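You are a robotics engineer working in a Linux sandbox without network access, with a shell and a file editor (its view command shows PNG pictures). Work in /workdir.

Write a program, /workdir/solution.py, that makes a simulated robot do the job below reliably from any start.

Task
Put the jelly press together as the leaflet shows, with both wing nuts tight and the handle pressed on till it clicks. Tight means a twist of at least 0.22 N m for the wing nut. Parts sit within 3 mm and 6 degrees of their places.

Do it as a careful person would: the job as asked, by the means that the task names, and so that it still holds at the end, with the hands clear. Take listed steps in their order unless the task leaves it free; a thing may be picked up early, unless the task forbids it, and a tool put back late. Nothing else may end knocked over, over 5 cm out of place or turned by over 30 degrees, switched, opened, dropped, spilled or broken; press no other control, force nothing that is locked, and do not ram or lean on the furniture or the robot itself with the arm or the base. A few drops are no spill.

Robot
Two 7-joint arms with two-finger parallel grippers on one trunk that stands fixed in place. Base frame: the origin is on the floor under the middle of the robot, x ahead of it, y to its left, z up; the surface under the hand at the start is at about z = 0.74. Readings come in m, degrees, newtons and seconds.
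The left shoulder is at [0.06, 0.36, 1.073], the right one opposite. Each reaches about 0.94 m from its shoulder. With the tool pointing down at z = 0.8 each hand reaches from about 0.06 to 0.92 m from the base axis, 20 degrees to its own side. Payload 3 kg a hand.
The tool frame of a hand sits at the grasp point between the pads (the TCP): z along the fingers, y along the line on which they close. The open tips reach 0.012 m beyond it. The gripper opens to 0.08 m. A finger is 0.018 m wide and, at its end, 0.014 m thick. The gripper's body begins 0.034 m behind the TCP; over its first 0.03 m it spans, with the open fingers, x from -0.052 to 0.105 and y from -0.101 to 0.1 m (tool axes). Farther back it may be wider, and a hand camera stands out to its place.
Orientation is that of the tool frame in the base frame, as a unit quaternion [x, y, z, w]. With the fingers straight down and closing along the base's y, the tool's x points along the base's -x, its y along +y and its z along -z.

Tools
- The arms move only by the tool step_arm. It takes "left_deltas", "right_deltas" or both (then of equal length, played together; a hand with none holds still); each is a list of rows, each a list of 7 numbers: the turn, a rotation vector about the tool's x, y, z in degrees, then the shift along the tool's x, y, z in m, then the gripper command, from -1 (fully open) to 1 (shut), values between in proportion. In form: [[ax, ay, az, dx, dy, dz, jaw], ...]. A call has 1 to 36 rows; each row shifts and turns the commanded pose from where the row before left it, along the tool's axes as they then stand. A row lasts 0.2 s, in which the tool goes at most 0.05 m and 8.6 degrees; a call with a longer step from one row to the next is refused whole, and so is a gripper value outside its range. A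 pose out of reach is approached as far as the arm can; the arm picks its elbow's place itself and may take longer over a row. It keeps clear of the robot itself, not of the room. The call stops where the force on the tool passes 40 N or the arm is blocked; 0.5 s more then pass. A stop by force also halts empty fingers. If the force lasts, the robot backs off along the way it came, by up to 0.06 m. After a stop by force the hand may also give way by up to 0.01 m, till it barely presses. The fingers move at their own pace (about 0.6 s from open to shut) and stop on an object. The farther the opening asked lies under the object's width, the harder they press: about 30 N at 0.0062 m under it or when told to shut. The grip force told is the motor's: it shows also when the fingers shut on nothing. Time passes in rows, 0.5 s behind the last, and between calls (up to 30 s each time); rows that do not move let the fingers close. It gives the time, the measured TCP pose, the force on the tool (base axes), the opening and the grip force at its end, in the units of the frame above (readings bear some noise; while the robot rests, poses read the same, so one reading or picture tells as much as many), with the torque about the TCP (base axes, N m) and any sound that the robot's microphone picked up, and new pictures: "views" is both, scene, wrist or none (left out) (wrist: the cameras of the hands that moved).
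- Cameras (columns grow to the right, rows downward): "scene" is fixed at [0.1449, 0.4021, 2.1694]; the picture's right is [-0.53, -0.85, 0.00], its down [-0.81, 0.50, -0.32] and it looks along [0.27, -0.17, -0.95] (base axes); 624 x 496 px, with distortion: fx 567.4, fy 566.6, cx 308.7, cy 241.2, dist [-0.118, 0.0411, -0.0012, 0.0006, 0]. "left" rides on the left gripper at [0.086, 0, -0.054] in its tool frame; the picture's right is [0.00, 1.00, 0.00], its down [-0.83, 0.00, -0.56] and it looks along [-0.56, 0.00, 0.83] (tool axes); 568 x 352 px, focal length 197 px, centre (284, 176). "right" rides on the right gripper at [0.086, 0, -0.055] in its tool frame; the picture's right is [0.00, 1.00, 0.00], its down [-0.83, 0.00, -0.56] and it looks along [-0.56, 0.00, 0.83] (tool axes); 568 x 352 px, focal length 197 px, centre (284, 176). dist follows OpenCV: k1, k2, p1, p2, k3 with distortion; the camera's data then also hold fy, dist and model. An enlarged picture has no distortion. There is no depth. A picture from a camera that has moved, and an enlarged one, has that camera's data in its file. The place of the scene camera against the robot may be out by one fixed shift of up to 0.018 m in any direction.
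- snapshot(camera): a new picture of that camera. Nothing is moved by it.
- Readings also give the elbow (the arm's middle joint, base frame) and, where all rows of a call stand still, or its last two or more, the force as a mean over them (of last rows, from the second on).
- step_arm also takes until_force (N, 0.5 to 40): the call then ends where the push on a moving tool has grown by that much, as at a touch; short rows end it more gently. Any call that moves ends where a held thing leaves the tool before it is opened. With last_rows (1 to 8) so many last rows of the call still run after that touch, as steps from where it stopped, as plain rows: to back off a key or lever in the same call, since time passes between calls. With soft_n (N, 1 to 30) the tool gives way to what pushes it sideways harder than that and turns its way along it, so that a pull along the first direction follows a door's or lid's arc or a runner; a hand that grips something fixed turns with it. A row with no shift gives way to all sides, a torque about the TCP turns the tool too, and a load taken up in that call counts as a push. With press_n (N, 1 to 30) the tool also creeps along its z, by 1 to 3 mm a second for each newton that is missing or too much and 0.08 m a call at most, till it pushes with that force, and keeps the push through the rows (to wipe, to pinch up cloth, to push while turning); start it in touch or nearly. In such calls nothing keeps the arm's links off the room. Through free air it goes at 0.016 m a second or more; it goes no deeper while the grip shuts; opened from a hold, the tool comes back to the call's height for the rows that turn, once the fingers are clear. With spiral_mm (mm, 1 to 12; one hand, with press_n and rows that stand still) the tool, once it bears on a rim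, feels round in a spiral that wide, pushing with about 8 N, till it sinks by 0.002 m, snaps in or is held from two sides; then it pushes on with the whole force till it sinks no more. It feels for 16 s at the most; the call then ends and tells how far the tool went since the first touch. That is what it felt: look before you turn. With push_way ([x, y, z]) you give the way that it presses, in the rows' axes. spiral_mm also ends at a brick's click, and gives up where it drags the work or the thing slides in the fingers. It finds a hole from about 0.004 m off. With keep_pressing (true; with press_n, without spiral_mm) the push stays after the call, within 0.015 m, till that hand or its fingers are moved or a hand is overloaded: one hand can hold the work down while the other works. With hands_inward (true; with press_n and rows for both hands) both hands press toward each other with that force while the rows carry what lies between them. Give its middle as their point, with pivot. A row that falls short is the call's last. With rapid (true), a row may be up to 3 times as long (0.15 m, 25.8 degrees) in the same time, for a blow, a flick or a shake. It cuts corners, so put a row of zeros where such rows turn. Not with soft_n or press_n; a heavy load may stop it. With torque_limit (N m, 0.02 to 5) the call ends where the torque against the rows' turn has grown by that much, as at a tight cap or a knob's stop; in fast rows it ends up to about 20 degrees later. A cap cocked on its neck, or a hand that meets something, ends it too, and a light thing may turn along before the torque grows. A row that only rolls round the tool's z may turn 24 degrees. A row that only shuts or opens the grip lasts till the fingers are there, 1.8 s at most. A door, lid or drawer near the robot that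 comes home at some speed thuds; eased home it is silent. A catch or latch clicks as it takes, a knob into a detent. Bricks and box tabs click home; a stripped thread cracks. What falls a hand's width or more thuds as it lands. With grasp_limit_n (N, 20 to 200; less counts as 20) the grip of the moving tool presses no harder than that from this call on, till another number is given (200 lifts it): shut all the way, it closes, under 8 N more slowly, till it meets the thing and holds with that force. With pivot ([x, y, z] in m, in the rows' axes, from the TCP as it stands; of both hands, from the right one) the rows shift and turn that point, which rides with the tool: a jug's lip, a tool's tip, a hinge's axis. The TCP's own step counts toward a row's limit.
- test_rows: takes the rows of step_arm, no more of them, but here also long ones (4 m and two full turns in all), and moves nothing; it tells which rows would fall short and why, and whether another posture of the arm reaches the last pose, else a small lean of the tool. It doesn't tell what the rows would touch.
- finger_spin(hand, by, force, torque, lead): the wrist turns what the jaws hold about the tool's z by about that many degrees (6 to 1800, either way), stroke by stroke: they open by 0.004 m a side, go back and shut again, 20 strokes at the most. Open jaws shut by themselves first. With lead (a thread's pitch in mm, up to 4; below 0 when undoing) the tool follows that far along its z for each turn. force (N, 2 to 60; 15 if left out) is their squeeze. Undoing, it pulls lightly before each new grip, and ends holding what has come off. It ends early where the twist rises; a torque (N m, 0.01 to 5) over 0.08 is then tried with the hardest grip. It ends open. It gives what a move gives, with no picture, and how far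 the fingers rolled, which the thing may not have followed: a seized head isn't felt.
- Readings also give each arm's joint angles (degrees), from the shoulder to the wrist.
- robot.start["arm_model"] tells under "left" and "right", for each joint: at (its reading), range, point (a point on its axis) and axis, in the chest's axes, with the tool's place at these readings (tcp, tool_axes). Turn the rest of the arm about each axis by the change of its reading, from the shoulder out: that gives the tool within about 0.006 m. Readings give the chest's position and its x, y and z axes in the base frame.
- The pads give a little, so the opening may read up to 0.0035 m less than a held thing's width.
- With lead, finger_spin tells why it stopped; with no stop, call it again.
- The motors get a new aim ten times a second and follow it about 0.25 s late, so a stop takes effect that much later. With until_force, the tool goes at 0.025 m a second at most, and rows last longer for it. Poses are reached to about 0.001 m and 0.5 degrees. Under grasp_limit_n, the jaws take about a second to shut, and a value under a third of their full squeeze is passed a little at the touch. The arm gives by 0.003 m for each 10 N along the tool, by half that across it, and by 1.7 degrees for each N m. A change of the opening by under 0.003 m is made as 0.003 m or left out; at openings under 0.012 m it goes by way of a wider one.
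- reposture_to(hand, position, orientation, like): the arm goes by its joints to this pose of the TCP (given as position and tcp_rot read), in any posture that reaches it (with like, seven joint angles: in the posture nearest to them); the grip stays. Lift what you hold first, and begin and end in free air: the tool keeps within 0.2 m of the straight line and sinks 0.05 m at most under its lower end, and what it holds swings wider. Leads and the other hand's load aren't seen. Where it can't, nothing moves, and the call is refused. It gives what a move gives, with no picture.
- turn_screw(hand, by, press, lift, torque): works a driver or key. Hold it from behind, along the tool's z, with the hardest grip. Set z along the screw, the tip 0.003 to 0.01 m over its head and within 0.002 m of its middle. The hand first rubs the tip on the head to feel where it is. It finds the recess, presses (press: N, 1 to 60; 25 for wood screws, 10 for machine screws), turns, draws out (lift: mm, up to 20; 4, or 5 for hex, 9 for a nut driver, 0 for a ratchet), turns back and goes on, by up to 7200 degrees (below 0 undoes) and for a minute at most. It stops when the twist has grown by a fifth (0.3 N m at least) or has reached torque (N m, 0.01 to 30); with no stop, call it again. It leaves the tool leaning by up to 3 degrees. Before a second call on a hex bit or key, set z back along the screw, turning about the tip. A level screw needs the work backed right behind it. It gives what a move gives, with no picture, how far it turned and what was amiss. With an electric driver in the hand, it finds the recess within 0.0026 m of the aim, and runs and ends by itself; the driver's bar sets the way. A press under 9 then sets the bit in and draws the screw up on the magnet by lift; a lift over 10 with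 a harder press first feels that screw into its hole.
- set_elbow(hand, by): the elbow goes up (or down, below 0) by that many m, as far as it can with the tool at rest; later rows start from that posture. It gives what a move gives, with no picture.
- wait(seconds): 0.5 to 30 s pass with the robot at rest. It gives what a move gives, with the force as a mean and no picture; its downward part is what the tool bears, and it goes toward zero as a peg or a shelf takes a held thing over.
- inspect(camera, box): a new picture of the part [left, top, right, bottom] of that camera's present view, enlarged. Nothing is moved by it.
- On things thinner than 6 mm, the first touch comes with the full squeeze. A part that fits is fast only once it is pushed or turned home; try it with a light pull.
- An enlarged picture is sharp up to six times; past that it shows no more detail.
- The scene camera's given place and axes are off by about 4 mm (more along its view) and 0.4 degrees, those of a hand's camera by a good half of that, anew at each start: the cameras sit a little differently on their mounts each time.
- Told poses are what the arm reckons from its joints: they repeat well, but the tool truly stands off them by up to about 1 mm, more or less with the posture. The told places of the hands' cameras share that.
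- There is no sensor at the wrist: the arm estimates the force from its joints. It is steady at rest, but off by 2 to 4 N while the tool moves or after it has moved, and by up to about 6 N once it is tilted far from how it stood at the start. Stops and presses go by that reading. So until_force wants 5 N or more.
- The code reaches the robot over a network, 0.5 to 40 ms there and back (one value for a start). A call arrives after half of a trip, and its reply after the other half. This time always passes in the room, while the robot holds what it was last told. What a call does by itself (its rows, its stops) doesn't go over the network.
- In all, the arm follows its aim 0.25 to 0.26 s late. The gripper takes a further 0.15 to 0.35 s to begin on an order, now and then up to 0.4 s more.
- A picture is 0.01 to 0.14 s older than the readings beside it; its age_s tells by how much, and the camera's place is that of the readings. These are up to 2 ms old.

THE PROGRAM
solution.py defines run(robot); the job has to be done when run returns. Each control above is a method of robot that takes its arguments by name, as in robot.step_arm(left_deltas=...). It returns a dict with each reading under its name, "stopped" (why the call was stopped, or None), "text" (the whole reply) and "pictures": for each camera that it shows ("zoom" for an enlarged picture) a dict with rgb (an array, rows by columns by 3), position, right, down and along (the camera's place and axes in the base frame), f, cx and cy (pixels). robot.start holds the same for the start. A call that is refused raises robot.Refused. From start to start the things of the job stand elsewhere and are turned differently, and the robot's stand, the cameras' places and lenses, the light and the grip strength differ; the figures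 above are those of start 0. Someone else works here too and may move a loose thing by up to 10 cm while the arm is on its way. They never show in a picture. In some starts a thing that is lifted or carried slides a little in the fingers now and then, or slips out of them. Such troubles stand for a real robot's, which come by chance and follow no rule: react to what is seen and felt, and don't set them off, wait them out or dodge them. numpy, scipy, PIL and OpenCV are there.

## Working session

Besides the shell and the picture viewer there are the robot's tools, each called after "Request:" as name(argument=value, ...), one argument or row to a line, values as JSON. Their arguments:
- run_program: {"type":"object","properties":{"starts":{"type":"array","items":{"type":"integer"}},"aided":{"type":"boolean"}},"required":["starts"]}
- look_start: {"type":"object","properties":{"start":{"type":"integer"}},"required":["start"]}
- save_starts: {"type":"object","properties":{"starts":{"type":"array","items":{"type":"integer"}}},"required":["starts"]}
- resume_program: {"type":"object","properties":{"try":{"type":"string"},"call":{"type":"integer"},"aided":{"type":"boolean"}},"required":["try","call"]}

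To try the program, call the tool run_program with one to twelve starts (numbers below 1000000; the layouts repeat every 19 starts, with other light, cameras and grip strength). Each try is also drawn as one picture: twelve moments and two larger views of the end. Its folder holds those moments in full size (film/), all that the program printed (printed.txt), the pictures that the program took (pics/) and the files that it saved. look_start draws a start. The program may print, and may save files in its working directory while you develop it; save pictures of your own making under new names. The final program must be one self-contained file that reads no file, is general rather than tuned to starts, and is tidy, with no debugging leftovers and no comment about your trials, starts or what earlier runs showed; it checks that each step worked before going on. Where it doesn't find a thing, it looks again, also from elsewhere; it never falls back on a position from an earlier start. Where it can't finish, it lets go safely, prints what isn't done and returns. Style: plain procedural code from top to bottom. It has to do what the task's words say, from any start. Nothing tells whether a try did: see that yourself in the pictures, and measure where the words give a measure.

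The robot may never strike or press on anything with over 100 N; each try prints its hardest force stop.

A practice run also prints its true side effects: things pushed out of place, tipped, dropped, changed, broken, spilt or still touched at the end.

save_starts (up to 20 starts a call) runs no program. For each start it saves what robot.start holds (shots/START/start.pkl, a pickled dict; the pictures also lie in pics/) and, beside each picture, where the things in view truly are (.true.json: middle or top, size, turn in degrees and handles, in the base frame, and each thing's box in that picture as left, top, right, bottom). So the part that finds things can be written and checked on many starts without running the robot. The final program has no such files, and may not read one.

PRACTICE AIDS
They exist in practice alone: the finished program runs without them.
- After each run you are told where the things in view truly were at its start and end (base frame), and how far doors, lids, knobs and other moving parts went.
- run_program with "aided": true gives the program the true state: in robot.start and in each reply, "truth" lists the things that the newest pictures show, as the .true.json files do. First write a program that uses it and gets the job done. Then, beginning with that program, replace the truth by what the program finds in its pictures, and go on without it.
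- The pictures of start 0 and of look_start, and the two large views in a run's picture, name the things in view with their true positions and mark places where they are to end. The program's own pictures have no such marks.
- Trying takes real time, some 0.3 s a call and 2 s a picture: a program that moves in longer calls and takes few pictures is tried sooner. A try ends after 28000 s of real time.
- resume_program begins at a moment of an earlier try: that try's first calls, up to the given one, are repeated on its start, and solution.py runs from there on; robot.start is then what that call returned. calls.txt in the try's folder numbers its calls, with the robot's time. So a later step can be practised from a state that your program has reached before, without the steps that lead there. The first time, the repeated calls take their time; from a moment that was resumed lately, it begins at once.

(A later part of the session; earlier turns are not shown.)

```bash
cd /workdir && cat parts/d_see.py parts/e_find.py
```

```text
# ---------------------------------------------------------------- fitting shapes to pictures

def make_view(picture, mount, tool, width):
    camera = frame(picture["position"], np.c_[picture["right"], picture["down"], picture["along"]]) @ mount
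    hand = hand_shape(width)
    return SimpleNamespace(rgb=picture["rgb"], smooth=cv2.GaussianBlur(picture["rgb"].astype(np.float32), (0, 0), 0.8),
                           camera=camera, eye=camera[:3, 3], focus=picture["f"], size=np.array(picture["rgb"].shape[1::-1]),
                           centre=np.array([picture["cx"], picture["cy"]]) - 0.5, hand=apply(tool, hand.points)[hand.faces])


def project(view, points):
    """Pixels of points, and their depths."""
    seen = (points - view.eye) @ view.camera[:3, :3]
    return seen[..., :2] / np.maximum(seen[..., 2:], 0.005) * view.focus + view.centre, seen[..., 2]


def in_picture(view, pixels, border=3):
    return ((pixels > border) & (pixels < view.size - 1 - border)).all(-1)


def triangles(things):
    return np.vstack([apply(thing.pose, thing.shape.points)[thing.shape.faces] for thing in things] + [np.zeros((0, 3, 3))])


def hidden(view, points, cover):
    """Which points lie behind some of the triangles."""
    if not len(points):
        return np.zeros(0, bool)
    pixels, corners = project(view, points)[0], project(view, cover)[0]
    cover = cover[((corners.max(1) > pixels.min(0)) & (corners.min(1) < pixels.max(0))).all(1)] - view.eye
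    weights = np.linalg.inv(cover[np.linalg.det(cover) < -1e-13]).astype(np.float32)
    rays = points - view.eye
    rays = (rays * (1 - 0.0004 / np.linalg.norm(rays, axis=1, keepdims=True))).astype(np.float32)
    a, b, c = (rays @ weights[:, :, k].T for k in range(3))
    return ((a > 0) & (b > 0) & (c > 0) & (a + b + c > 1)).any(1)


def points_along(view, lines, spacing):
    """Points on lines, some pixels apart in the picture, and the lines' normals there."""
    ends, depths = project(view, lines)
    good = (depths > 0.02).all(1)
    lines, ends = lines[good], ends[good]
    steps = ends[:, 1] - ends[:, 0]
    lengths = np.linalg.norm(steps, axis=1)
    marks = np.r_[0, np.cumsum(lengths)]
    places = np.arange(spacing / 2, marks[-1], spacing)
    k = np.searchsorted(marks, places) - 1
    points = lines[k, 0] + (lines[k, 1] - lines[k, 0]) * ((places - marks[k]) / lengths[k])[:, None]
    good = in_picture(view, project(view, points)[0])
    return points[good], (steps[k, ::-1] * [1, -1] / lengths[k, None])[good]


def edge_points(view, shape, pose, cover, spacing=4):
    """Points on the outline and the creases of a shape that nothing hides."""
    corners = apply(pose, shape.points)
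    facing = np.sum((apply(inverse(pose), view.eye) - shape.points[shape.faces[:, 0]]) * shape.normals, 1) > 0
    one, other = facing[shape.beside].T
    points, normals = points_along(view, corners[shape.edges[(one != other) | (one & shape.sharp)]], spacing)
    free = ~hidden(view, points, np.vstack([corners[shape.faces[facing]], view.hand, cover]))
    return points[free], normals[free]


def edges_across(view, pixels, normals, reach):
    """Offsets and strengths of the picture's edges along the normals."""
    offsets = np.arange(-reach - 1, reach + 1.01, 0.5)
    line = pixels[:, None] + offsets[:, None] * normals[:, None]
    profile = np.mean([cv2.remap(view.smooth, (line + aside * normals[:, None, ::-1] * [-1, 1]).astype(np.float32), None,
                                 cv2.INTER_LINEAR, borderMode=cv2.BORDER_REPLICATE) for aside in (-1.5, 0, 1.5)], 0)
    slope = np.linalg.norm(profile[:, 2:] - profile[:, :-2], axis=2)
    before, here, after = slope[:, :-2], slope[:, 1:-1], slope[:, 2:]
    peak = (here > before) & (here >= after)
    offsets = offsets[2:-2] + 0.25 * (before - after) / np.minimum(before - 2 * here + after, -1e-6)
    return np.where(peak, offsets, 0), np.where(peak, np.clip((here - 2) / 15, 0, 1), 0)


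def align(views, outline, pose, spread, blurs):
    """Moves a pose till the points that outline(view, pose) gives lie on edges of the pictures.

    spread: six columns of shifts and turns in the base axes by which it may be out.
    blurs: the reach in pixels, round by round. Gives the pose and the share of the points that found an edge."""
    first, moved, support = pose, np.zeros(6), 0.0
    for blur in blurs:
        rates, offsets, strengths = [], [], []
        for view in views:
            points, normals = outline(view, pose)
            if len(points) < 8:
                continue
            pixels, depths = project(view, points)
            slant = -np.sum(normals * (pixels - view.centre), 1)
            gradient = np.c_[normals * view.focus, slant] / depths[:, None] @ view.camera[:3, :3].T
            rates.append(np.c_[gradient, np.radians(np.cross(points - pose[:3, 3], gradient))] @ spread)
            found = edges_across(view, pixels, normals, max(3, 3 * blur))
            offsets.append(found[0])
            strengths.append(found[1])
        if not rates:
            return first, 0.0
        rates, offsets, strengths, step = np.vstack(rates), np.vstack(offsets), np.vstack(strengths), np.zeros(6)
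        for _ in range(8):
            votes = strengths * np.exp(-0.5 * ((offsets - (rates @ step)[:, None]) / blur) ** 2)
            total = votes.sum(1)
            weighted = rates.T * total / (total + 0.15) / (6 * blur ** 2)
            step = np.linalg.solve(weighted @ rates + np.eye(6), weighted @ ((votes * offsets).sum(1) / (total + 1e-9)) - moved)
        moved += step
        support = np.mean(total > 0.15)
        twist = spread @ moved
        pose = shift(*(first[:3, 3] + twist[:3])) @ turn(*twist[3:]) @ frame((0, 0, 0), first[:3, :3])
    return pose, support


def fit(views, shape, pose, cover, spread, error, pivot=None):
    """Fits a shape whose outline may be out by about error (m). The spread is in the axes of the pivot, if there is one."""
    pivot = shift(*pose[:3, 3]) if pivot is None else pivot
    rigid = inverse(pivot) @ pose
    scale = max(view.focus / np.linalg.norm(pose[:3, 3] - view.eye) for view in views)
    blurs = np.geomspace(np.clip(error * scale, 2, 24), 1, 7)
    pivot, support = align(views, lambda view, at: edge_points(view, shape, at @ rigid, cover), pivot,
                           np.kron(np.eye(2), pivot[:3, :3]) * spread, [*blurs, 1])
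    return pivot @ rigid, support


def camera_mount(view, tool):
    """How a hand's camera sits off its told place, from where it sees the open pads."""
    lines = apply(tool, pad_lines())
    points, normals = points_along(view, lines, 3)
    middles = apply(tool, np.sign(apply(inverse(tool), points)[:, 1:2]) * [0, 0.044, 0] + [0.002, 0, -0.001])
    outward = 3 * normals * np.sign(np.sum((project(view, points)[0] - project(view, middles)[0]) * normals, 1))[:, None]
    offsets = np.mgrid[-7:7.1:0.5, -7:7.1:0.5, -6:6.1:1.5].reshape(3, -1).T * MM
    pixels = project(view, points + (offsets @ view.camera[:3, :3].T)[:, None])[0]
    shade = np.log(view.smooth.mean(2) + 10)
    outside, inside = (cv2.remap(shade, np.float32(pixels + way * outward), None, cv2.INTER_LINEAR) for way in (1, -1))
    rough = view.camera @ shift(*offsets[np.argmax((outside - inside).mean(1))])
    seen = apply(inverse(view.camera), lines)
    pose, support = align([view], lambda _, at: points_along(view, apply(at, seen), 2), rough,
                          np.diag([0.002] * 3 + [0.02] * 3), [2, 1.5, 1, 1])
    return inverse(pose) @ view.camera, support


# ---------------------------------------------------------------- finding things by their colours

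# Logarithms against the table top's colour (red over green, blue over green, brightness): in shade, in light, scatter.
COLOURS = {"table": ((0.02, -0.07, -0.65), (-0.02, 0.03, 0.25), 0.03),
           "green": ((-0.30, -0.06, -1.20), (-0.50, -0.04, -0.55), 0.10),
           "grey": ((-0.05, 0.09, -1.00), (-0.04, 0.14, 0.15), 0.04),
           "paper": ((-0.04, 0.08, -0.05), (-0.04, 0.13, 0.40), 0.035),
           "blue": ((-0.40, 0.60, -0.70), (-0.09, 0.26, -0.40), 0.07),
           "wood": ((0.26, -0.38, -0.90), (0.11, -0.17, 0.10), 0.05),
           "black": ((0.02, -0.04, -1.90), (0.01, -0.04, -0.90), 0.07),
           "brown": ((0.30, -0.21, -1.30), (0.25, -0.14, -0.40), 0.05),
           "brass": ((0.24, -0.85, -1.20), (0.10, -0.42, -0.30), 0.08),
           "red": ((0.85, 0.01, -0.80), (0.40, 0.00, -0.45), 0.08)}


def on_level(view, pixels, height):
    """Where the rays through some pixels meet a level plane."""
    rays = np.c_[(np.reshape(pixels, (-1, 2)) - view.centre) / view.focus, np.ones(np.size(pixels) // 2)] @ view.camera[:3, :3].T
    return view.eye + rays * (height - view.eye[2]) / np.minimum(rays[:, 2:], -0.05)


def table_colour(view):
    """The commonest colour of what lies ahead of the robot at the table's height."""
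    grid = np.mgrid[0.45:0.8:0.01, -0.5:0.5:0.01].reshape(2, -1).T
    pixels = project(view, np.c_[grid, np.full(len(grid), TABLE)])[0]
    columns, rows = pixels[in_picture(view, pixels)].astype(int).T
    return np.median(view.smooth[rows, columns], 0)


def colour_odds(view, white):
    """For each colour, how likely each pixel shows it."""
    logs = np.log((view.rgb + np.float32(20)) / (white + 20))
    tones = np.dstack([logs[..., 0] - logs[..., 1], logs[..., 2] - logs[..., 1], logs.mean(2) / 4])
    odds = {}
    for name, (shade, light, scatter) in COLOURS.items():
        shade, light = np.float32([shade, light]) * np.float32([1, 1, 0.25])
        share = np.clip((tones - shade) @ (light - shade) / np.sum((light - shade) ** 2), 0, 1)
        odds[name] = np.exp(-0.5 * np.sum((tones - shade - share[..., None] * (light - shade)) ** 2, 2) / scatter ** 2)
    total = sum(odds.values()) + 0.02
    odds["grey"] = odds["grey"] + odds["paper"]  # grey metal glares white
    return {name: odd / total for name, odd in odds.items()}


def table_outline(view):
    """Corners of the stretch of table top that a picture shows."""
    mask = cv2.morphologyEx(np.uint8(view.odds["table"] + view.odds["paper"] > 0.7), cv2.MORPH_OPEN, np.ones((7, 7)))
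    patches = cv2.findContours(mask, cv2.RETR_EXTERNAL, cv2.CHAIN_APPROX_NONE)[0]
    corners = on_level(view, max(patches, key=cv2.contourArea), TABLE)[:, :2]
    near = corners[corners[:, 0] < 0.9]
    return np.vstack([near, near * [0, 1] + [1.1, 0]])


def paint(view, cover, values=None):
    """A picture of triangles with their values, the near ones on top."""
    canvas = np.zeros(view.size[::-1], np.uint8)
    pixels, depths = project(view, cover)
    shown = np.nonzero((np.linalg.det(cover - view.eye) < 0) & (depths > 0.005).all(1))[0]
    corners = np.round(pixels * 16).astype(np.int32)
    for k in shown[np.argsort(-depths[shown].mean(1))]:
        cv2.fillConvexPoly(canvas, corners[k], 1 if values is None else int(values[k]), cv2.LINE_8, 4)
    return canvas


def patch_and_border(view, shape, pose, colour):
    """The pixels that a shape's colour should fill, and a band round them."""
    patch = paint(view, apply(pose, shape.points)[shape.faces], shape.colours == colour)
    return patch > 0, cv2.dilate(patch, np.ones((9, 9))) > patch


def likeness(view, shape, pose, colour, cover):
    """How much more of its colour the picture has on a shape than beside it, and the share of it that is in sight."""
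    patch, border = patch_and_border(view, shape, pose, colour)
    if not patch.any():
        return 0.0, 0.0
    sight = in_picture(view, project(view, apply(pose, shape.points))[0]).mean()
    nearer = np.linalg.norm(cover.mean(1) - view.eye, axis=1) < np.linalg.norm(pose[:3, 3] - view.eye)
    free = paint(view, np.vstack([cover[nearer], view.hand])) == 0
    odds = view.odds[colour]
    inside, beside = (odds[mask & free].sum() / ((mask & free).sum() + 1) for mask in (patch, border))
    return inside - beside, sight * (patch & free).sum() / patch.sum()


def slide(view, odds, shape, colour, pose, reach):
    """Slides a shape over the table by up to reach pixels to where it matches its colour best. Gives score and pose."""
    patch, border = patch_and_border(view, shape, pose, colour)
    if not patch.any():
        return 0.0, pose
    left, top, width, height = cv2.boundingRect(border.astype(np.uint8))
    kernel = np.float32(patch / patch.sum() - border / (border.sum() + 1))[top:top + height, left:left + width]
    window = np.pad(odds, reach, constant_values=0.3)[top:top + height + 2 * reach, left:left + width + 2 * reach]
    _, score, _, best = cv2.minMaxLoc(cv2.matchTemplate(window, kernel, cv2.TM_CCORR))
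    middle = np.array([left + width / 2, top + height / 2])
    before, after = on_level(view, [middle, middle + best - reach], apply(pose, shape.points)[:, 2].mean())
    return score, shift(*(after - before)) @ pose


def guesses(view, odds, shape, kind):
    """Scores and poses of the ways in which a shape could lie on the table to give the patches of its colour."""
    mask = cv2.morphologyEx((odds > 0.4).astype(np.uint8), cv2.MORPH_CLOSE, np.ones((5, 5)))
    _, _, stats, centres = cv2.connectedComponentsWithStats(mask)
    keyed = shape.colours == kind.colour
    middle = np.average(shape.points[shape.faces[keyed]].mean(1), 0, shape.areas[keyed])
    found = []
    for blob in 1 + np.argsort(-stats[1:, cv2.CC_STAT_AREA])[:4]:
        for rest, yaws in kind.rests:
            poses = [turn(z=yaw) @ rest for yaw in yaws]
            poses = [shift(*(on_level(view, centres[blob], TABLE + apply(pose, middle)[2])[0] - apply(pose, middle))) @ pose
                     for pose in poses]
            if 0 < patch_and_border(view, shape, poses[0], kind.colour)[0].sum() < 6 * stats[blob, cv2.CC_STAT_AREA]:
                reach = int(np.clip(stats[blob, 2:4].max() / 2, 6, 60))
                found += [slide(view, odds, shape, kind.colour, pose, reach) for pose in poses]
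    found = sorted(found, key=lambda guess: -guess[0])[:8]
    for _ in range(2):
        found = [slide(view, odds, shape, kind.colour, pose, 15) for _, pose in found]
    return sorted(found, key=lambda guess: -guess[0])[:3]


def leaflet_guesses(views):
    """The poses at which the leaflet's front would have the most paper inside its rim and the least outside."""
    grid = np.mgrid[0.6:1.1:0.012, -0.6:0.7:0.015, -32:33:4].reshape(3, -1).T
    poses = np.tile(np.eye(4), (len(grid), 1, 1))
    poses[:, :3, :3] = Rotation.from_euler("z", grid[:, 2], degrees=True).as_matrix()
    poses[:, :3, 3] = ring_at(grid[:, :2], TABLE)
    scores = np.zeros(len(grid))
    for inset in (0.008, -0.008):
        rim = [(y, inset) for y in np.linspace(-0.19, 0.19, 12)]
        rim += [(side * (0.21 - inset), up) for side in (-1, 1) for up in np.linspace(0.02, 0.2, 6)]
        points = carried(poses, np.array([(0.475 * up, y, 0.88 * max(up, 0)) for y, up in rim]))
        for view in views:
            columns, rows = np.clip(project(view, points)[0].round().astype(int), 0, view.size - 1).T
            scores += np.sign(inset) * cv2.blur(view.odds["paper"], (3, 3))[rows, columns].mean(0)
    return list(poses[np.argsort(-scores)[:4]])


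def judge(views, shape, kind, pose, cover):
    """Fits a thing that rests near a pose. Its score adds up how well its edges (support) and its colour match the pictures."""
    for error in (0.006, 0.002):
        pose, support = fit(views, shape, pose, cover, [0.02, 0.02, *kind.play, 10], error)
    scores, sights = np.array([likeness(view, shape, pose, kind.colour, cover) for view in views]).T
    return SimpleNamespace(pose=pose, support=support, score=support + scores @ sights / (sights.sum() + 0.05))


def best_match(views, shape, kind, poses, cover):
    """The best fit near some poses, or near the poses that look much like that one."""
    best = max((judge(views, shape, kind, pose, cover) for pose in poses), key=lambda match: match.score,
               default=SimpleNamespace(pose=None, support=0.0, score=0.0))
    others = [judge(views, shape, kind, best.pose @ other, cover) for other in kind.lookalikes if poses]
    return max([best] + others, key=lambda match: match.score)


def search(views, shape, kind, cover, outline, hunches=()):
    """The best fit to the pictures, on the table apart from the other things or near a hunch."""
    found = []
    for view in views:
        room = np.zeros(view.size[::-1], np.uint8)
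        corners, depths = project(view, ring_at(outline, TABLE))
        cv2.fillConvexPoly(room, cv2.convexHull(corners.astype(np.int32)), 1)
        odds = view.odds[kind.colour] * (room if (depths > 0.05).all() else 1)
        known = cv2.dilate(paint(view, np.vstack([cover, view.hand])), np.ones((5, 5)))
        found += guesses(view, np.float32(np.where(known, 0.3, odds)), shape, kind)
    poses = [*hunches] + [pose for _, pose in sorted(found, key=lambda guess: -guess[0])[:6]]
    return best_match(views, shape, kind, poses, cover)
```

```bash
cd /workdir && cat parts/f_kinds.py parts/i_look.py
```

```text
# ---------------------------------------------------------------- the kinds of things, and how to hold them

X, Y, Z = np.eye(3)


def leans(most, least=0):
    return [lean for lean in range(-most, most + 1, 15) if abs(lean) >= least]


def make_grasp(pose, point, width, opening, cost, lying=0, final=True, nudge=(0, 0, 0), give=0.005):
    """A pose of the tool in a thing's frame, with the point between the pads.

    lying: what it costs more unless the thing is upright. final: whether it will do for fitting the thing.
    nudge: a way in which the fingers slide till their edges bear on the thing. give: by how much the width may fall short."""
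    return SimpleNamespace(pose=pose, point=point, width=width, opening=opening, cost=cost, lying=lying, final=final,
                           nudge=np.array(nudge), give=give)


def pinches(point, up, closing, width, cover, angles, gap=6, cost=0, **traits):
    """Grasps of a point (mm) from the side called up, leaning by some angles about the line on which the fingers close.

    The fingers' ends pass the point by cover, and stand off by gap a side before they shut."""
    grasps = []
    for lean in angles:
        behind = 12 * math.cos(math.radians(lean)) + 9 * abs(math.sin(math.radians(lean))) - cover
        pose = frame((point + behind * up) * MM, np.c_[np.cross(up, closing), closing, -up]) @ turn(y=lean)
        grasps.append(make_grasp(pose, np.array(point) * MM, width * MM, (width + 2 * gap) * MM, cost + (lean / 40) ** 2, **traits))
    return grasps


def pan_grasps():
    """By the spout, with the fingers' edges against the wall, which keeps the heavy pan from drooping."""
    grasps = []
    for lean in leans(30):
        out = 73.8 + 9 * math.cos(math.radians(lean)) + 12 * abs(math.sin(math.radians(lean)))
        for way, cost in ((X, 3), (-X, 0)):  # the first way round, the pan hides all else from the camera
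            grasps += pinches((0, -out, 12), Z, way, 26.4, 8, [lean], cost=cost + abs(lean) / 8, nudge=Y)
    return grasps


def beam_grasps():
    """By the square head or the boss. By the spindle's foot or beside the boss only to bring it nearer."""
    grasps = pinches((0, 0, 58), Z, X, 9, 4, leans(75), lying=20) + pinches((0, 0, 58), Z, Y, 9, 4, leans(45), cost=2, lying=20)
    grasps += pinches((0, 0, 22), Z, X, 28, 5.5, leans(90, 30), cost=1, nudge=-Z / 2)
    grasps += pinches((0, 0, -9), -Z, X, 12.7, 6, leans(90, 45), cost=2, final=False)
    return grasps + [grasp for x in (-28, 28) for way in (Z, -Z)
                     for grasp in pinches((x, 0, 8), Y, way, 16, 8, leans(30), cost=4, final=False)]


def nut_grasps():
    """By the wing tips from the top. A lying one end to end, or by the wing tips, also where it has rolled or tipped."""
    grasps = pinches((0, 0, 15), Z, X, 41.6, 5, [0])
    for way in (1, -1):
        grasps += pinches((0, 0, 8), Y, way * Z, 16, 6.5, leans(45), gap=9, cost=4, final=False)
        for lie, cover, cost in ((turn(), 7, 1), (turn(z=18), 7.5, 2), (turn(z=-18), 7.5, 2), (turn(x=-34), 4, 2)):
            grasps += pinches((0, 0, 15), *apply(lie, [Y, way * X]), 41.6, cover, (-50, -40, -25, 0, 25, 40, 50),
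                              cost=cost, final=False)
    return grasps


def handle_grasps():
    """By the hub, with the bar askew so that it doesn't hide the spindle. Other ways only to bring it nearer."""
    grasps = []
    for angle in (0, -24, 24):
        grasps += pinches((0, 0, 18), Z, apply(turn(z=angle), Y), 28, 10, leans(45), final=angle != 0)
        for way in (Y, -Y):
            grasps += pinches((44, 0, 20), *apply(turn(x=angle), [Z, way]), 12.8, 7, leans(45), gap=8, cost=2, final=False)
    return grasps


def make_kind(name, shape, colour, rests, grasps=(), twins=2, fit=(0, 0, 0), play=(0.0005, 0.1, 0.1), lookalikes=()):
    """rests: how it can lie, and at which turns to look for it. twins: in how many turns about its z it looks alike.

    fit: how far (mm) over its seat it begins to go in, is let go, and is held for a look.
    play: how far its height and its tilts may be off those of a rest. lookalikes: moves that change its look only a little."""
    return SimpleNamespace(name=name, shape=shape, colour=colour, rests=rests, grasps=grasps, play=play, fit=np.array(fit) * MM,
                           twins=np.array([turn(z=360 * k / twins) for k in range(twins)]), lookalikes=lookalikes)


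def make_kinds():
    level, half, whole = np.eye(4), range(0, 180, 10), range(0, 360, 10)

    def aside(height, angle=90):
        return shift(z=height * MM) @ turn(x=angle)

    kinds = [make_kind("leaflet", leaflet_shape(), "paper", []),
             make_kind("base", base_shape(), "green", [(level, whole)]),
             make_kind("rack", rack_shape(), "wood", [(level, half)]),
             make_kind("rest", rest_shape(), "wood", [(level, half)]),
             make_kind("cup", cup_shape(), "blue", [(level, [0]), (aside(27), whole)],
                       pinches((0, 0, 36), Z, X, 54, 10, leans(90)), 24, (6, 0, 30)),
             make_kind("pan", pan_shape(), "grey", [(level, whole)], pan_grasps(), 1, (11, 9, 25),
                       lookalikes=[turn(z=angle) for angle in range(45, 360, 45)]),
             make_kind("stave", stave_shape(), "wood", [(shift(z=0.0068) @ turn(y=90), whole), (aside(14.5), whole)],
                       pinches((0, 0, 75), Z, X, 8, 7, leans(90), gap=5)
                       + pinches((0, 0, 75), Z, Y, 29, 7, leans(90), gap=5, cost=0.5), 2, (11, 0, 25)),
             make_kind("hoop", hoop_shape(), "black", [(level, range(0, 45, 9))],
                       [grasp for way in (X, -X) for grasp in pinches((53.1, 0, 13), Z, way, 3, 3.5, leans(45), gap=4)], 8, (20, 12, 35)),
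             make_kind("ram", ram_shape(), "brown", [(level, [0]), (aside(37, 108), whole)],
                       pinches((0, 0, 88), Z, X, 24, 9, leans(90)), 24, (84, 0, 100)),
             make_kind("beam", beam_shape(), "green",
                       [(aside(17), whole), (shift(z=0.018), half), (shift(z=0.030), half), (shift(z=0.019) @ turn(y=10), whole)],
                       beam_grasps(), 2, (26, 0, 40), (0.004, 5, 5)),
             make_kind("nut", nut_shape(), "brass", [(level, half), (aside(9), whole), (aside(14.3, 124), whole)],
                       nut_grasps(), 2, (10, 4, 25), (0.0005, 2, 2), [turn(z=-18), turn(z=18)]),
             make_kind("handle", handle_shape(), "red", [(level, half)], handle_grasps(), 2, (14, 0, 30))]
    return {kind.name: kind for kind in kinds}


# ---------------------------------------------------------------- looking

SURE, PLAIN = 1.12, 1.55  # scores in whole pictures: the thing is there, and its pose is beyond doubt
FAIR, SHARP = 0.55, 0.8  # supports in an enlarged picture: the thing is there, and no other pose need be tried
RACK_SEATS = [shift(x, y, 0.018) for y in (-0.093, -0.031, 0.031, 0.093) for x in (-0.03, 0.03)]
VANTAGES = [[(0.39, 0.36, 1.19, 0), (0.42, 0.02, 1.19, 0)],
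            [(0.55, 0.45, 1.17, -40), (0.58, 0.12, 1.17, 30)],
            [(0.36, 0.56, 1.17, 0), (0.62, 0.30, 1.15, -85)]]


def make_things():
    """A thing that sits in another has that one as its host, and a seat in the host's frame."""
    kinds = make_kinds()
    things = [SimpleNamespace(kind=kinds[name], shape=kinds[name].shape, pose=None, found=False, host=None, seat=None, rests=[])
              for name in ["base", "leaflet", "rack", "pan", "beam", "rest", "ram", "hoop", "cup", "handle", "nut", "nut"]
              + ["stave"] * 8]
    for stave, seat in zip(things[-8:], RACK_SEATS):
        stave.host, stave.seat = things[2], seat
    return things


def named(job, *names):
    return [thing for thing in job.things if thing.kind.name in names]


def group(job, host):
    return [host] + [thing for thing in job.things if thing.host is host]


def joined(things):
    """One shape of things of a group, in the frame of their host."""
    return mesh(*[(apply(np.eye(4) if thing.host is None else thing.seat, thing.shape.points), thing.shape.faces,
                   thing.shape.colours) for thing in things])


def note(job, host, pose):
    """Notes where a thing is, with all that sits in it."""
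    for thing in group(job, host):
        thing.pose, thing.found = pose if thing is host else pose @ thing.seat, True


def cover_of(job, but):
    return triangles([thing for thing in job.things if thing.found and not any(thing is other for other in but)])


def corners_of(things):
    return np.vstack([apply(thing.pose, thing.shape.points) for thing in things])


def look(job, arm, points=None, margin=0.012):
    """A picture by a hand's camera, enlarged round some points if they are given."""
    tool = tool_pose(job, arm)
    if points is None:
        picture = job.robot.snapshot(camera=arm.side)["pictures"][arm.side]
    else:
        lens = arm.lens
        pixels, depths = project(lens, apply(inverse(tool @ lens.camera @ arm.mount @ inverse(lens.camera)), points))
        low, high = np.clip([pixels.min(0), pixels.max(0)], 0, lens.size)
        half = lens.size / 2 * np.clip(np.max((high - low + 2 * margin * lens.focus / depths.mean()) / lens.size), 0.17, 1)
        middle = np.clip((low + high) / 2, half, lens.size - half)
        picture = job.robot.inspect(camera=arm.side, box=np.r_[middle - half, middle + half].round(1).tolist())["pictures"]["zoom"]
    view = make_view(picture, arm.mount, tool, opening(job, arm))
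    keep(job, arm, picture, view)  #DEV
    if arm.white is None:
        arm.white = table_colour(view)
    view.odds = colour_odds(view, arm.white)
    return view


def calibrate(job, arm):
    """Finds a camera's true place on its hand."""
    tool = tool_pose(job, arm)
    mount, support = camera_mount(look(job, arm, apply(tool, pad_lines().reshape(-1, 3)), 0.02), tool)
    say(arm.side, "mount", mount[:3, 3] * 1000, support)  #DEV
    arm.mount = arm.mount @ mount
    arm.calibrated = support > 0.85


def hunches(job, views, thing):
    if thing.kind.name == "leaflet":
        return leaflet_guesses(views)
    beam, = named(job, "beam")
    if thing.kind.name == "rest" and beam.found:
        return [shift(*beam.pose[:2, 3], TABLE) @ turn(z=heading(beam.pose[:, 0]))]
    return [] if thing.pose is None else [thing.pose]


def locate(job, arm, views):
    """Checks that the things are where they were, and searches for the others. An arm takes a second look at doubtful parts."""
    hosts = [thing for thing in job.things if thing.host is None and not any(arm.load is thing for arm in job.arms)]
    for thing in [thing for thing in hosts if thing.found]:
        members = group(job, thing)
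        match = judge(views, joined(members), thing.kind, thing.pose, cover_of(job, members))
        if match.score < SURE:
            for member in members:
                member.found = False
        elif apart(match.pose, thing.pose)[0] > 0.003:
            note(job, thing, match.pose)
    for thing in [thing for thing in hosts if not thing.found]:
        shape, cover = joined(group(job, thing)), cover_of(job, [])
        match = search(views, shape, thing.kind, cover, job.outline, hunches(job, views, thing))
        say("search", thing.kind.name, match.score, match.support, match.pose)  #DEV
        if thing.kind.grasps and 0 < match.score < PLAIN:
            view = look(job, arm, apply(match.pose, shape.points), 0.03)
            match = max(match, search([view], shape, thing.kind, cover, job.outline, [match.pose]), key=lambda match: match.score)
            say("  zoomed", match.score, match.support, match.pose)  #DEV
        if match.score > (SURE if thing.kind.grasps else 0.8):
            note(job, thing, match.pose)


def survey(job, wanted):
    """Looks over the table from more and more places till the wanted things are found."""
    views, arms = [], [arm for arm in job.arms if not arm.load]
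    for places in VANTAGES:
        for arm in arms:
            set_jaws(job, arm, 0.08)
            for x, y, z, yaw in places:
                travel(job, arm, shift(x, y * arm.sign, z) @ turn(z=yaw * arm.sign) @ DOWN)
                if not arm.calibrated:
                    calibrate(job, arm)
                views.append(look(job, arm))
        if job.outline is None:
            job.outline = cv2.convexHull(np.float32(np.vstack([table_outline(view) for view in views])))[:, 0]
        locate(job, arms[-1], views)
        sketch(job, views, "survey")  #DEV
        if all(thing.found for thing in wanted):
            return


def look_at(job, arm, thing):
    """Finds a thing exactly from close by."""
    host = thing.host or thing
    members = group(job, host)
    shape, cover = joined(members), cover_of(job, members)
    view = look(job, arm, corners_of(members), 0.02)
    match = best_match([view], shape, host.kind, [host.pose], cover)
    say("look_at", thing.kind.name, match.score, match.support, delta(host.pose, match.pose))  #DEV
    if match.support < SHARP:
        match = search([view], shape, host.kind, cover, job.outline, [match.pose])
        say("  again", match.score, match.support, delta(host.pose, match.pose))  #DEV
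    if match.support < FAIR:
        view = look(job, arm)
        match = search([view], shape, host.kind, cover, job.outline)
        say("  wide", match.score, match.support, match.pose)  #DEV
        if match.score < SURE:
            raise Setback(f"the {thing.kind.name} isn't where it was")
    note(job, host, match.pose)
    if thing.host:
        thing.pose, support = fit([view], thing.shape, thing.pose, cover_of(job, [thing]), [0.001, 0.001, 0.0003, 0.3, 0.3, 1], 0.001)
        say("  own", support, delta(host.pose @ thing.seat, thing.pose))  #DEV
        if support < 0.5:
            thing.host, thing.pose, thing.found = None, None, False
            raise Setback(f"the {thing.kind.name} isn't in the {host.kind.name}")
    sketch(job, [view], "look_" + thing.kind.name)  #DEV
```

```bash
cd /workdir && cat parts/j_plan.py parts/l_steps.py
```

```text
# ---------------------------------------------------------------- choosing arms and grasps

CARRY_COST = 6


def make_place(host, seat, guides=(), kind=None):
    """Where a thing is to go: a seat in a host's frame and the things that guide it in, or a pose on the table."""
    depth, drop, rise = kind.fit if kind else (0.0, 0.0, 0.03)
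    slack = 0.008 if kind and kind.name == "handle" else 0.003
    return SimpleNamespace(host=host, seat=seat, guides=guides, depth=depth, drop=drop, rise=rise, slack=slack)


def pose_of(place):
    return place.seat if place.host is None else place.host.pose @ place.seat


def grasp_costs(job, maps, kind, grasps, poses):
    """What it costs each arm to hold a thing with each grasp at rows of poses, and which pose of a row is cheapest.

    Both by row, arm and grasp."""
    tools = np.array([poses @ grasp.pose for grasp in grasps])
    costs = np.full((len(job.arms), *tools.shape[:3]), np.inf)
    own = np.full(tools.shape[:3], np.inf)
    slants = np.degrees(np.arccos(np.clip(np.sum(poses[..., :3, 2] * poses[:, :1, :3, 2], -1), -1, 1)))
    for k, grasp in enumerate(grasps):
        usable = (tools[k, ..., 2, 2] < 0.1) & (np.abs(tools[k, ..., 2, 1]) < 0.45)
        fingers, body = carried(tools[k][usable], finger_points(grasp.opening)), carried(tools[k][usable], BODY)
        free = (headroom(maps[2], fingers) > -0.0005) & (headroom(maps[4], body) > 0.003)
        tight = 2.0 * (headroom(maps[6], fingers) < 0.0005) + 1.5 * (headroom(maps[20], body) < 0.005)
        own[k][usable] = np.where(free, tight, np.inf)
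        own[k] += grasp.cost + grasp.lying * (poses[..., 2, 2] < 0.7) + slants / 10 + 2 * (1 + tools[k, ..., 2, 2])
    for failure in job.failures:
        own += 1.5 * (np.linalg.norm((tools - failure)[..., :2, :] * [1, 1, 1, 15], axis=(3, 4)) < 0.5)
    low = tools[np.isfinite(own)]
    high = low.copy()
    high[:, 2, 3] = np.where(low[:, 2, 3] > 0.81, np.maximum(low[:, 2, 3] + kind.fit[2] + 0.025, 1.02), 0.92)
    for k, arm in enumerate(job.arms if len(low) else ()):
        angles, reached = solve(arm, low)
        lifted, cleared = solve(arm, high, angles)
        spare = np.minimum(np.minimum(angles, lifted) - arm.limits[:, 0], arm.limits[:, 1] - np.maximum(angles, lifted)).min(1)
        strain = np.maximum(0, 20 - spare) / 10 + np.linalg.norm(low[:, :2, 3] - arm.shoulder[:2] - [0.45, 0], axis=1)
        strain += np.abs(angles[:, 6]) / 400
        costs[k][np.isfinite(own)] = np.where(reached & cleared & (arm_room(maps, arm, angles) > 0), strain, np.inf)
    costs = (costs + own).transpose(2, 0, 1, 3)
    return costs.min(3), costs.argmin(3)


def hold_on(points):
    """The width of what lies between the pads, of points in the tool frame, and what a hold on that costs."""
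    between = points[(np.abs(points[:, 0]) < 0.009) & (points[:, 2] < 0.012)]
    padded = between[np.abs(between[:, 2] - 0.001) < 0.007]
    if len(padded) < 20 or np.ptp(padded[:, 1]) < max(0.002, np.ptp(between[:, 1]) - 0.001):
        return 0.0, np.inf
    one, other = (padded[np.abs(padded[:, 1] - end) < 0.0007] for end in (padded[:, 1].min(), padded[:, 1].max()))
    askew = np.linalg.norm((one[:, None] - other)[..., ::2], axis=2).min()
    return np.ptp(padded[:, 1]), 10 * askew / np.ptp(padded[:, 1])


def rough_grasps(job, maps, kind, pose):
    """The best few grasps of a thing as it now lies, also askew and off centre, for where the room allows none of its own."""
    heights, points, grasps = height_maps(job)[2], apply(pose, skin(kind.shape, 0.0012)), []
    spots = np.unique(carried(pose @ kind.twins, np.array([grasp.point for grasp in kind.grasps])).reshape(-1, 3).round(3), axis=0)
    ahead = heading(pose[:, np.argmin(np.abs(pose[2, :3]))])
    for spot in spots[::1 + len(spots) // 9]:
        near = points[np.linalg.norm(points - spot, axis=1) < 0.05]
        for yaw, roll, lean in itertools.product(range(0, 360, 15), (0, -10, 10), range(-50, 51, 10)):
            tool = shift(*spot) @ turn(z=ahead + yaw) @ turn(x=roll) @ DOWN @ turn(y=lean)
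            seen = apply(inverse(tool), near)
            across = np.append(seen[(np.abs(seen[:, 0]) < 0.012) & (seen[:, 2] < 0.012), 1], 0)
            tool, width = tool @ shift(y=(across.min() + across.max()) / 2), np.ptp(across)
            for aside in (0, 0.034 - width / 2, width / 2 - 0.034) if width < 0.066 else ():
                gape, start = width + 0.012 + 2 * abs(aside), tool @ shift(y=aside)
                lift = shift(z=max(0, 0.002 - headroom(heights, apply(start, finger_points(gape)))))
                if headroom(maps[4], apply(lift @ start, BODY)) > 0.003:
                    held, cost = hold_on(apply(inverse(lift @ tool), near))
                    cost += 5 + (lean / 40) ** 2 + abs(roll) / 10 + abs(aside) * 80
                    if cost < 15:
                        grasps.append(make_grasp(inverse(pose) @ lift @ start, apply(inverse(pose), tool[:3, 3]), held, gape,
                                                 cost, final=False, give=0.75 * held))
    costs = grasp_costs(job, maps, kind, grasps, pose[None, None])[0].min((0, 1)) if grasps else []
    return [grasps[k] for k in np.argsort(costs)[:30] if costs[k] < np.inf]


def free_spots(job, maps, kind):
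    """Bare spots of the table where a thing can be put down, to the left, ahead and to the right."""
    bare = np.zeros(maps[2].shape, np.uint8)
    cv2.fillConvexPoly(bare, ((job.outline - MAP_CORNER) / CELL).astype(np.int32), 1)
    room = cv2.distanceTransform(bare & (maps[2] < TABLE + 0.001), cv2.DIST_L2, 3) * CELL
    room -= np.linalg.norm(kind.shape.points[:, :2], axis=1).max()
    y, x = np.indices(room.shape) * CELL + MAP_CORNER[::-1, None, None]
    spots = []
    for side in (0.33, 0, -0.33):
        best = np.argmax(np.minimum(room, 0.1) - 0.25 * np.hypot(x - 0.5, y - side) - (room < 0.02))
        spots.append((x.flat[best], y.flat[best]))
    return spots


def relay_places(job, maps, thing):
    """Places where a thing can wait to be taken with another grasp or by the other arm."""
    kind = thing.kind
    if kind.name == "stave":
        rack, = named(job, "rack")
        empty = [seat for seat in RACK_SEATS if not any(other.seat is seat and other.host is rack for other in job.things)]
        places = [make_place(rack, seat, ("rack",), kind) for seat in empty]
    else:
        places = []
    for rest, yaws in kind.rests[:2] + thing.rests:
        places += [make_place(None, shift(x, y, TABLE) @ turn(z=yaw) @ rest)
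                   for x, y in free_spots(job, maps, kind) for yaw in yaws[::3]]
    return places


def landings(kind, pose):
    """The poses in which a thing may be let go on the table. A nut rights itself from a slant."""
    slants = (0, 15, -15, 25, -25) if kind.name == "nut" else (0,)
    poses = np.array([pose @ twin @ turn(x=slant) for slant in slants for twin in kind.twins])
    poses[:, 2, 3] += apply(pose, kind.shape.points)[:, 2].min() - carried(poses, kind.shape.points)[..., 2].min(1)
    return poses


def plan(job, thing, place):
    """The first carry on the cheapest way of a thing to its place, with up to two halts. With no place, to any halt."""
    kind, maps = thing.kind, height_maps(job, thing)
    holder = next((arm for arm in job.arms if arm.load is thing), None)
    pose, grasps = raised(thing.pose, kind.shape.points, TABLE), kind.grasps
    ends = np.array([pose @ kind.twins, (shift(z=place.drop) @ pose_of(place) if place else pose) @ kind.twins])
    if holder:
        grasps = grasps + [SimpleNamespace(**{**vars(holder.grasp), "pose": inverse(holder.grip)})]
    elif not thing.host and grasp_costs(job, maps, kind, grasps, ends[:1])[0].min() > 8:
        grasps = grasps + rough_grasps(job, maps, kind, pose)
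        thing.rests = [(raised(frame((0, 0, 0), pose[:3, :3]), kind.shape.points, 0), range(0, 360, 10))]
    (source, target), (source_twin, target_twin) = grasp_costs(job, maps, kind, grasps, ends)
    target[:, [not (place and grasp.final) for grasp in grasps]] = np.inf
    if holder:
        source[:] = np.inf
        source[[arm is holder for arm in job.arms], -1] = 0
    places, totals, poses, choices = [place], (source + target)[None], ends[1:], target_twin[None]
    if totals.min() > CARRY_COST + 3:
        halts = relay_places(job, maps, thing)
        arrivals = np.array([landings(kind, pose_of(halt)) for halt in halts])
        arrive, arrive_twin = grasp_costs(job, maps, kind, grasps, arrivals)
        leave = grasp_costs(job, maps, kind, grasps, arrivals[:, :len(kind.twins)])[0]
        onward = (leave + target).min((1, 2)) + CARRY_COST
        onward = np.minimum(onward, ((leave[:, None] + arrive).min((2, 3)) + onward + CARRY_COST).min(1))
        places, poses, choices = places + halts, [*poses, *arrivals], np.vstack([choices, arrive_twin])
        totals = np.vstack([totals, source + arrive + (onward[:, None, None] if place else 0)])
    where, who, how = np.unravel_index(np.argmin(totals), totals.shape)
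    if totals.min() == np.inf:
        return SimpleNamespace(cost=np.inf)
    return SimpleNamespace(cost=totals.min(), thing=thing, arm=job.arms[who], grasp=grasps[how], place=places[where],
                           start=ends[0][source_twin[who, how]] @ grasps[how].pose,
                           twin=inverse(shift(z=places[where].drop) @ pose_of(places[where])) @ poses[where][choices[where, who, how]])


# ---------------------------------------------------------------- the job

def begin(robot):
    job = SimpleNamespace(robot=robot, now=dict(robot.start), things=make_things(), outline=None, sounds=[],
                          goal=np.eye(4), failures=[], arms=[make_arm(robot.start, side) for side in ("left", "right")])
    for arm in job.arms:
        arm.lens = make_view(robot.start["pictures"][arm.side], np.eye(4), np.eye(4), 0.08)
        arm.lens.camera = inverse(tool_pose(job, arm)) @ arm.lens.camera
        arm.lens.eye = arm.lens.camera[:3, 3]
    return job


def leaflet_steps(job):
    """The parts and their places, in the leaflet's order."""
    base, = named(job, "base")
    steps = [("cup", shift(0, -0.118, 0.010), ("base",)), ("pan", shift(z=0.064), ("base",))]
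    steps += [("stave", turn(z=angle) @ shift(0.047, 0, 0.080), ("pan",)) for angle in (0, 180, 45, 135, 225, 315, 90, 270)]
    steps += [("hoop", shift(z=0.144), ("stave",)), ("ram", shift(z=0.080), ("stave", "hoop")), ("beam", shift(z=0.198), ("base",))]
    steps += [("nut", shift(x, 0, 0.214), ("base", "beam")) for x in (-0.095, 0.095)] + [("handle", shift(z=0.249), ("beam",))]
    return [(name, make_place(base, seat, guides, named(job, name)[0].kind)) for name, seat, guides in steps]


def recover(job, name):
    """Backs the hands off and looks over the table again."""
    for arm in job.arms:
        if tool_pose(job, arm)[2, 3] < 1.05:
            rise(job, arm, 0.04, 0.01)
    survey(job, named(job, "base", name))


def fitted(job, name, place):
    """The part that sits in a place, if there is one."""
    return next((thing for thing in named(job, name)
                 if thing.host is place.host and np.allclose(thing.seat[:2, 3], place.seat[:2, 3], atol=0.005)), None)


def next_carry(job, name, place):
    loose = [arm.load for arm in job.arms if arm.load]
    loose = loose or [thing for thing in named(job, name) if thing.found and thing.host is not place.host]
    if not loose or not place.host.found:
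        raise Setback(f"the {name if place.host.found else 'base'} isn't in sight")
    carry = min([plan(job, thing, place) for thing in loose[:3]], key=lambda carry: carry.cost)
    if carry.cost == np.inf:
        raise Setback(f"no hand can bring the {name} to its place")
    say("PLAN", name, carry.cost, carry.arm.side, carry.grasp.width * 1000, carry.grasp.cost, carry.place is place, carry.start)  #DEV
    return carry


def do_step(job, name, place):
    """Brings a part to its place, by as many carries as it takes, and makes it fast. Tells whether that worked."""
    lost, arm = False, job.arms[0]
    job.sounds, job.failures = [], []
    for _ in range(20):
        try:
            if lost:
                recover(job, name)
            lost = False
            checkpoint(job)  #DEV
            if not fitted(job, name, place):
                carry = next_carry(job, name, place)
                arm = carry.arm
                if (arm.load or take(job, carry)) and put(job, carry) and carry.place.host:
                    check_seat(job, carry)
            part = fitted(job, name, place)
            if part:
                checkpoint(job)  #DEV
                if name == "nut":
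                    tighten(job, arm, part, place)
                if name == "handle":
                    press_home(job, arm, part, place)
                return True
        except (Setback, ValueError, cv2.error) as setback:
            print(f"Looking again: {setback}.")
            say("SETBACK", str(setback))  #DEV
            lost = True
            job.failures.append(job.goal)  # other ways get their turn
            if arm.load:
                arm.grasp.final = False
    return False


def clear_away(job):
    """Puts down what a hand still holds, and parks both hands."""
    for arm in sorted(job.arms, key=lambda arm: -tool_pose(job, arm)[2, 3]):
        try:
            if arm.load:
                carry = plan(job, arm.load, None)
                if carry.cost < np.inf:
                    put(job, carry)
            travel_alone(job, arm, arm.park, True)
        except Setback as setback:
            print(f"While clearing away: {setback}.")


def assemble(job):
    steps = leaflet_steps(job)
    steps = [step for k, step in enumerate(steps) if not fitted(job, *step) or k == getattr(job, "redo", None)]  #DEV
    while steps and do_step(job, *steps[0]):
        steps.pop(0)
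    clear_away(job)
    print("Not done: " + ", ".join(name for name, _ in steps) if steps else "The press is put together.")


def run(robot):
    job = begin(robot)
    try:
        for arm in job.arms:
            rise(job, arm, 1.17 - tool_pose(job, arm)[2, 3])
        survey(job, job.things)
    except (Setback, ValueError, cv2.error) as setback:
        print(f"The first look was cut short: {setback}.")
    assemble(job)
```

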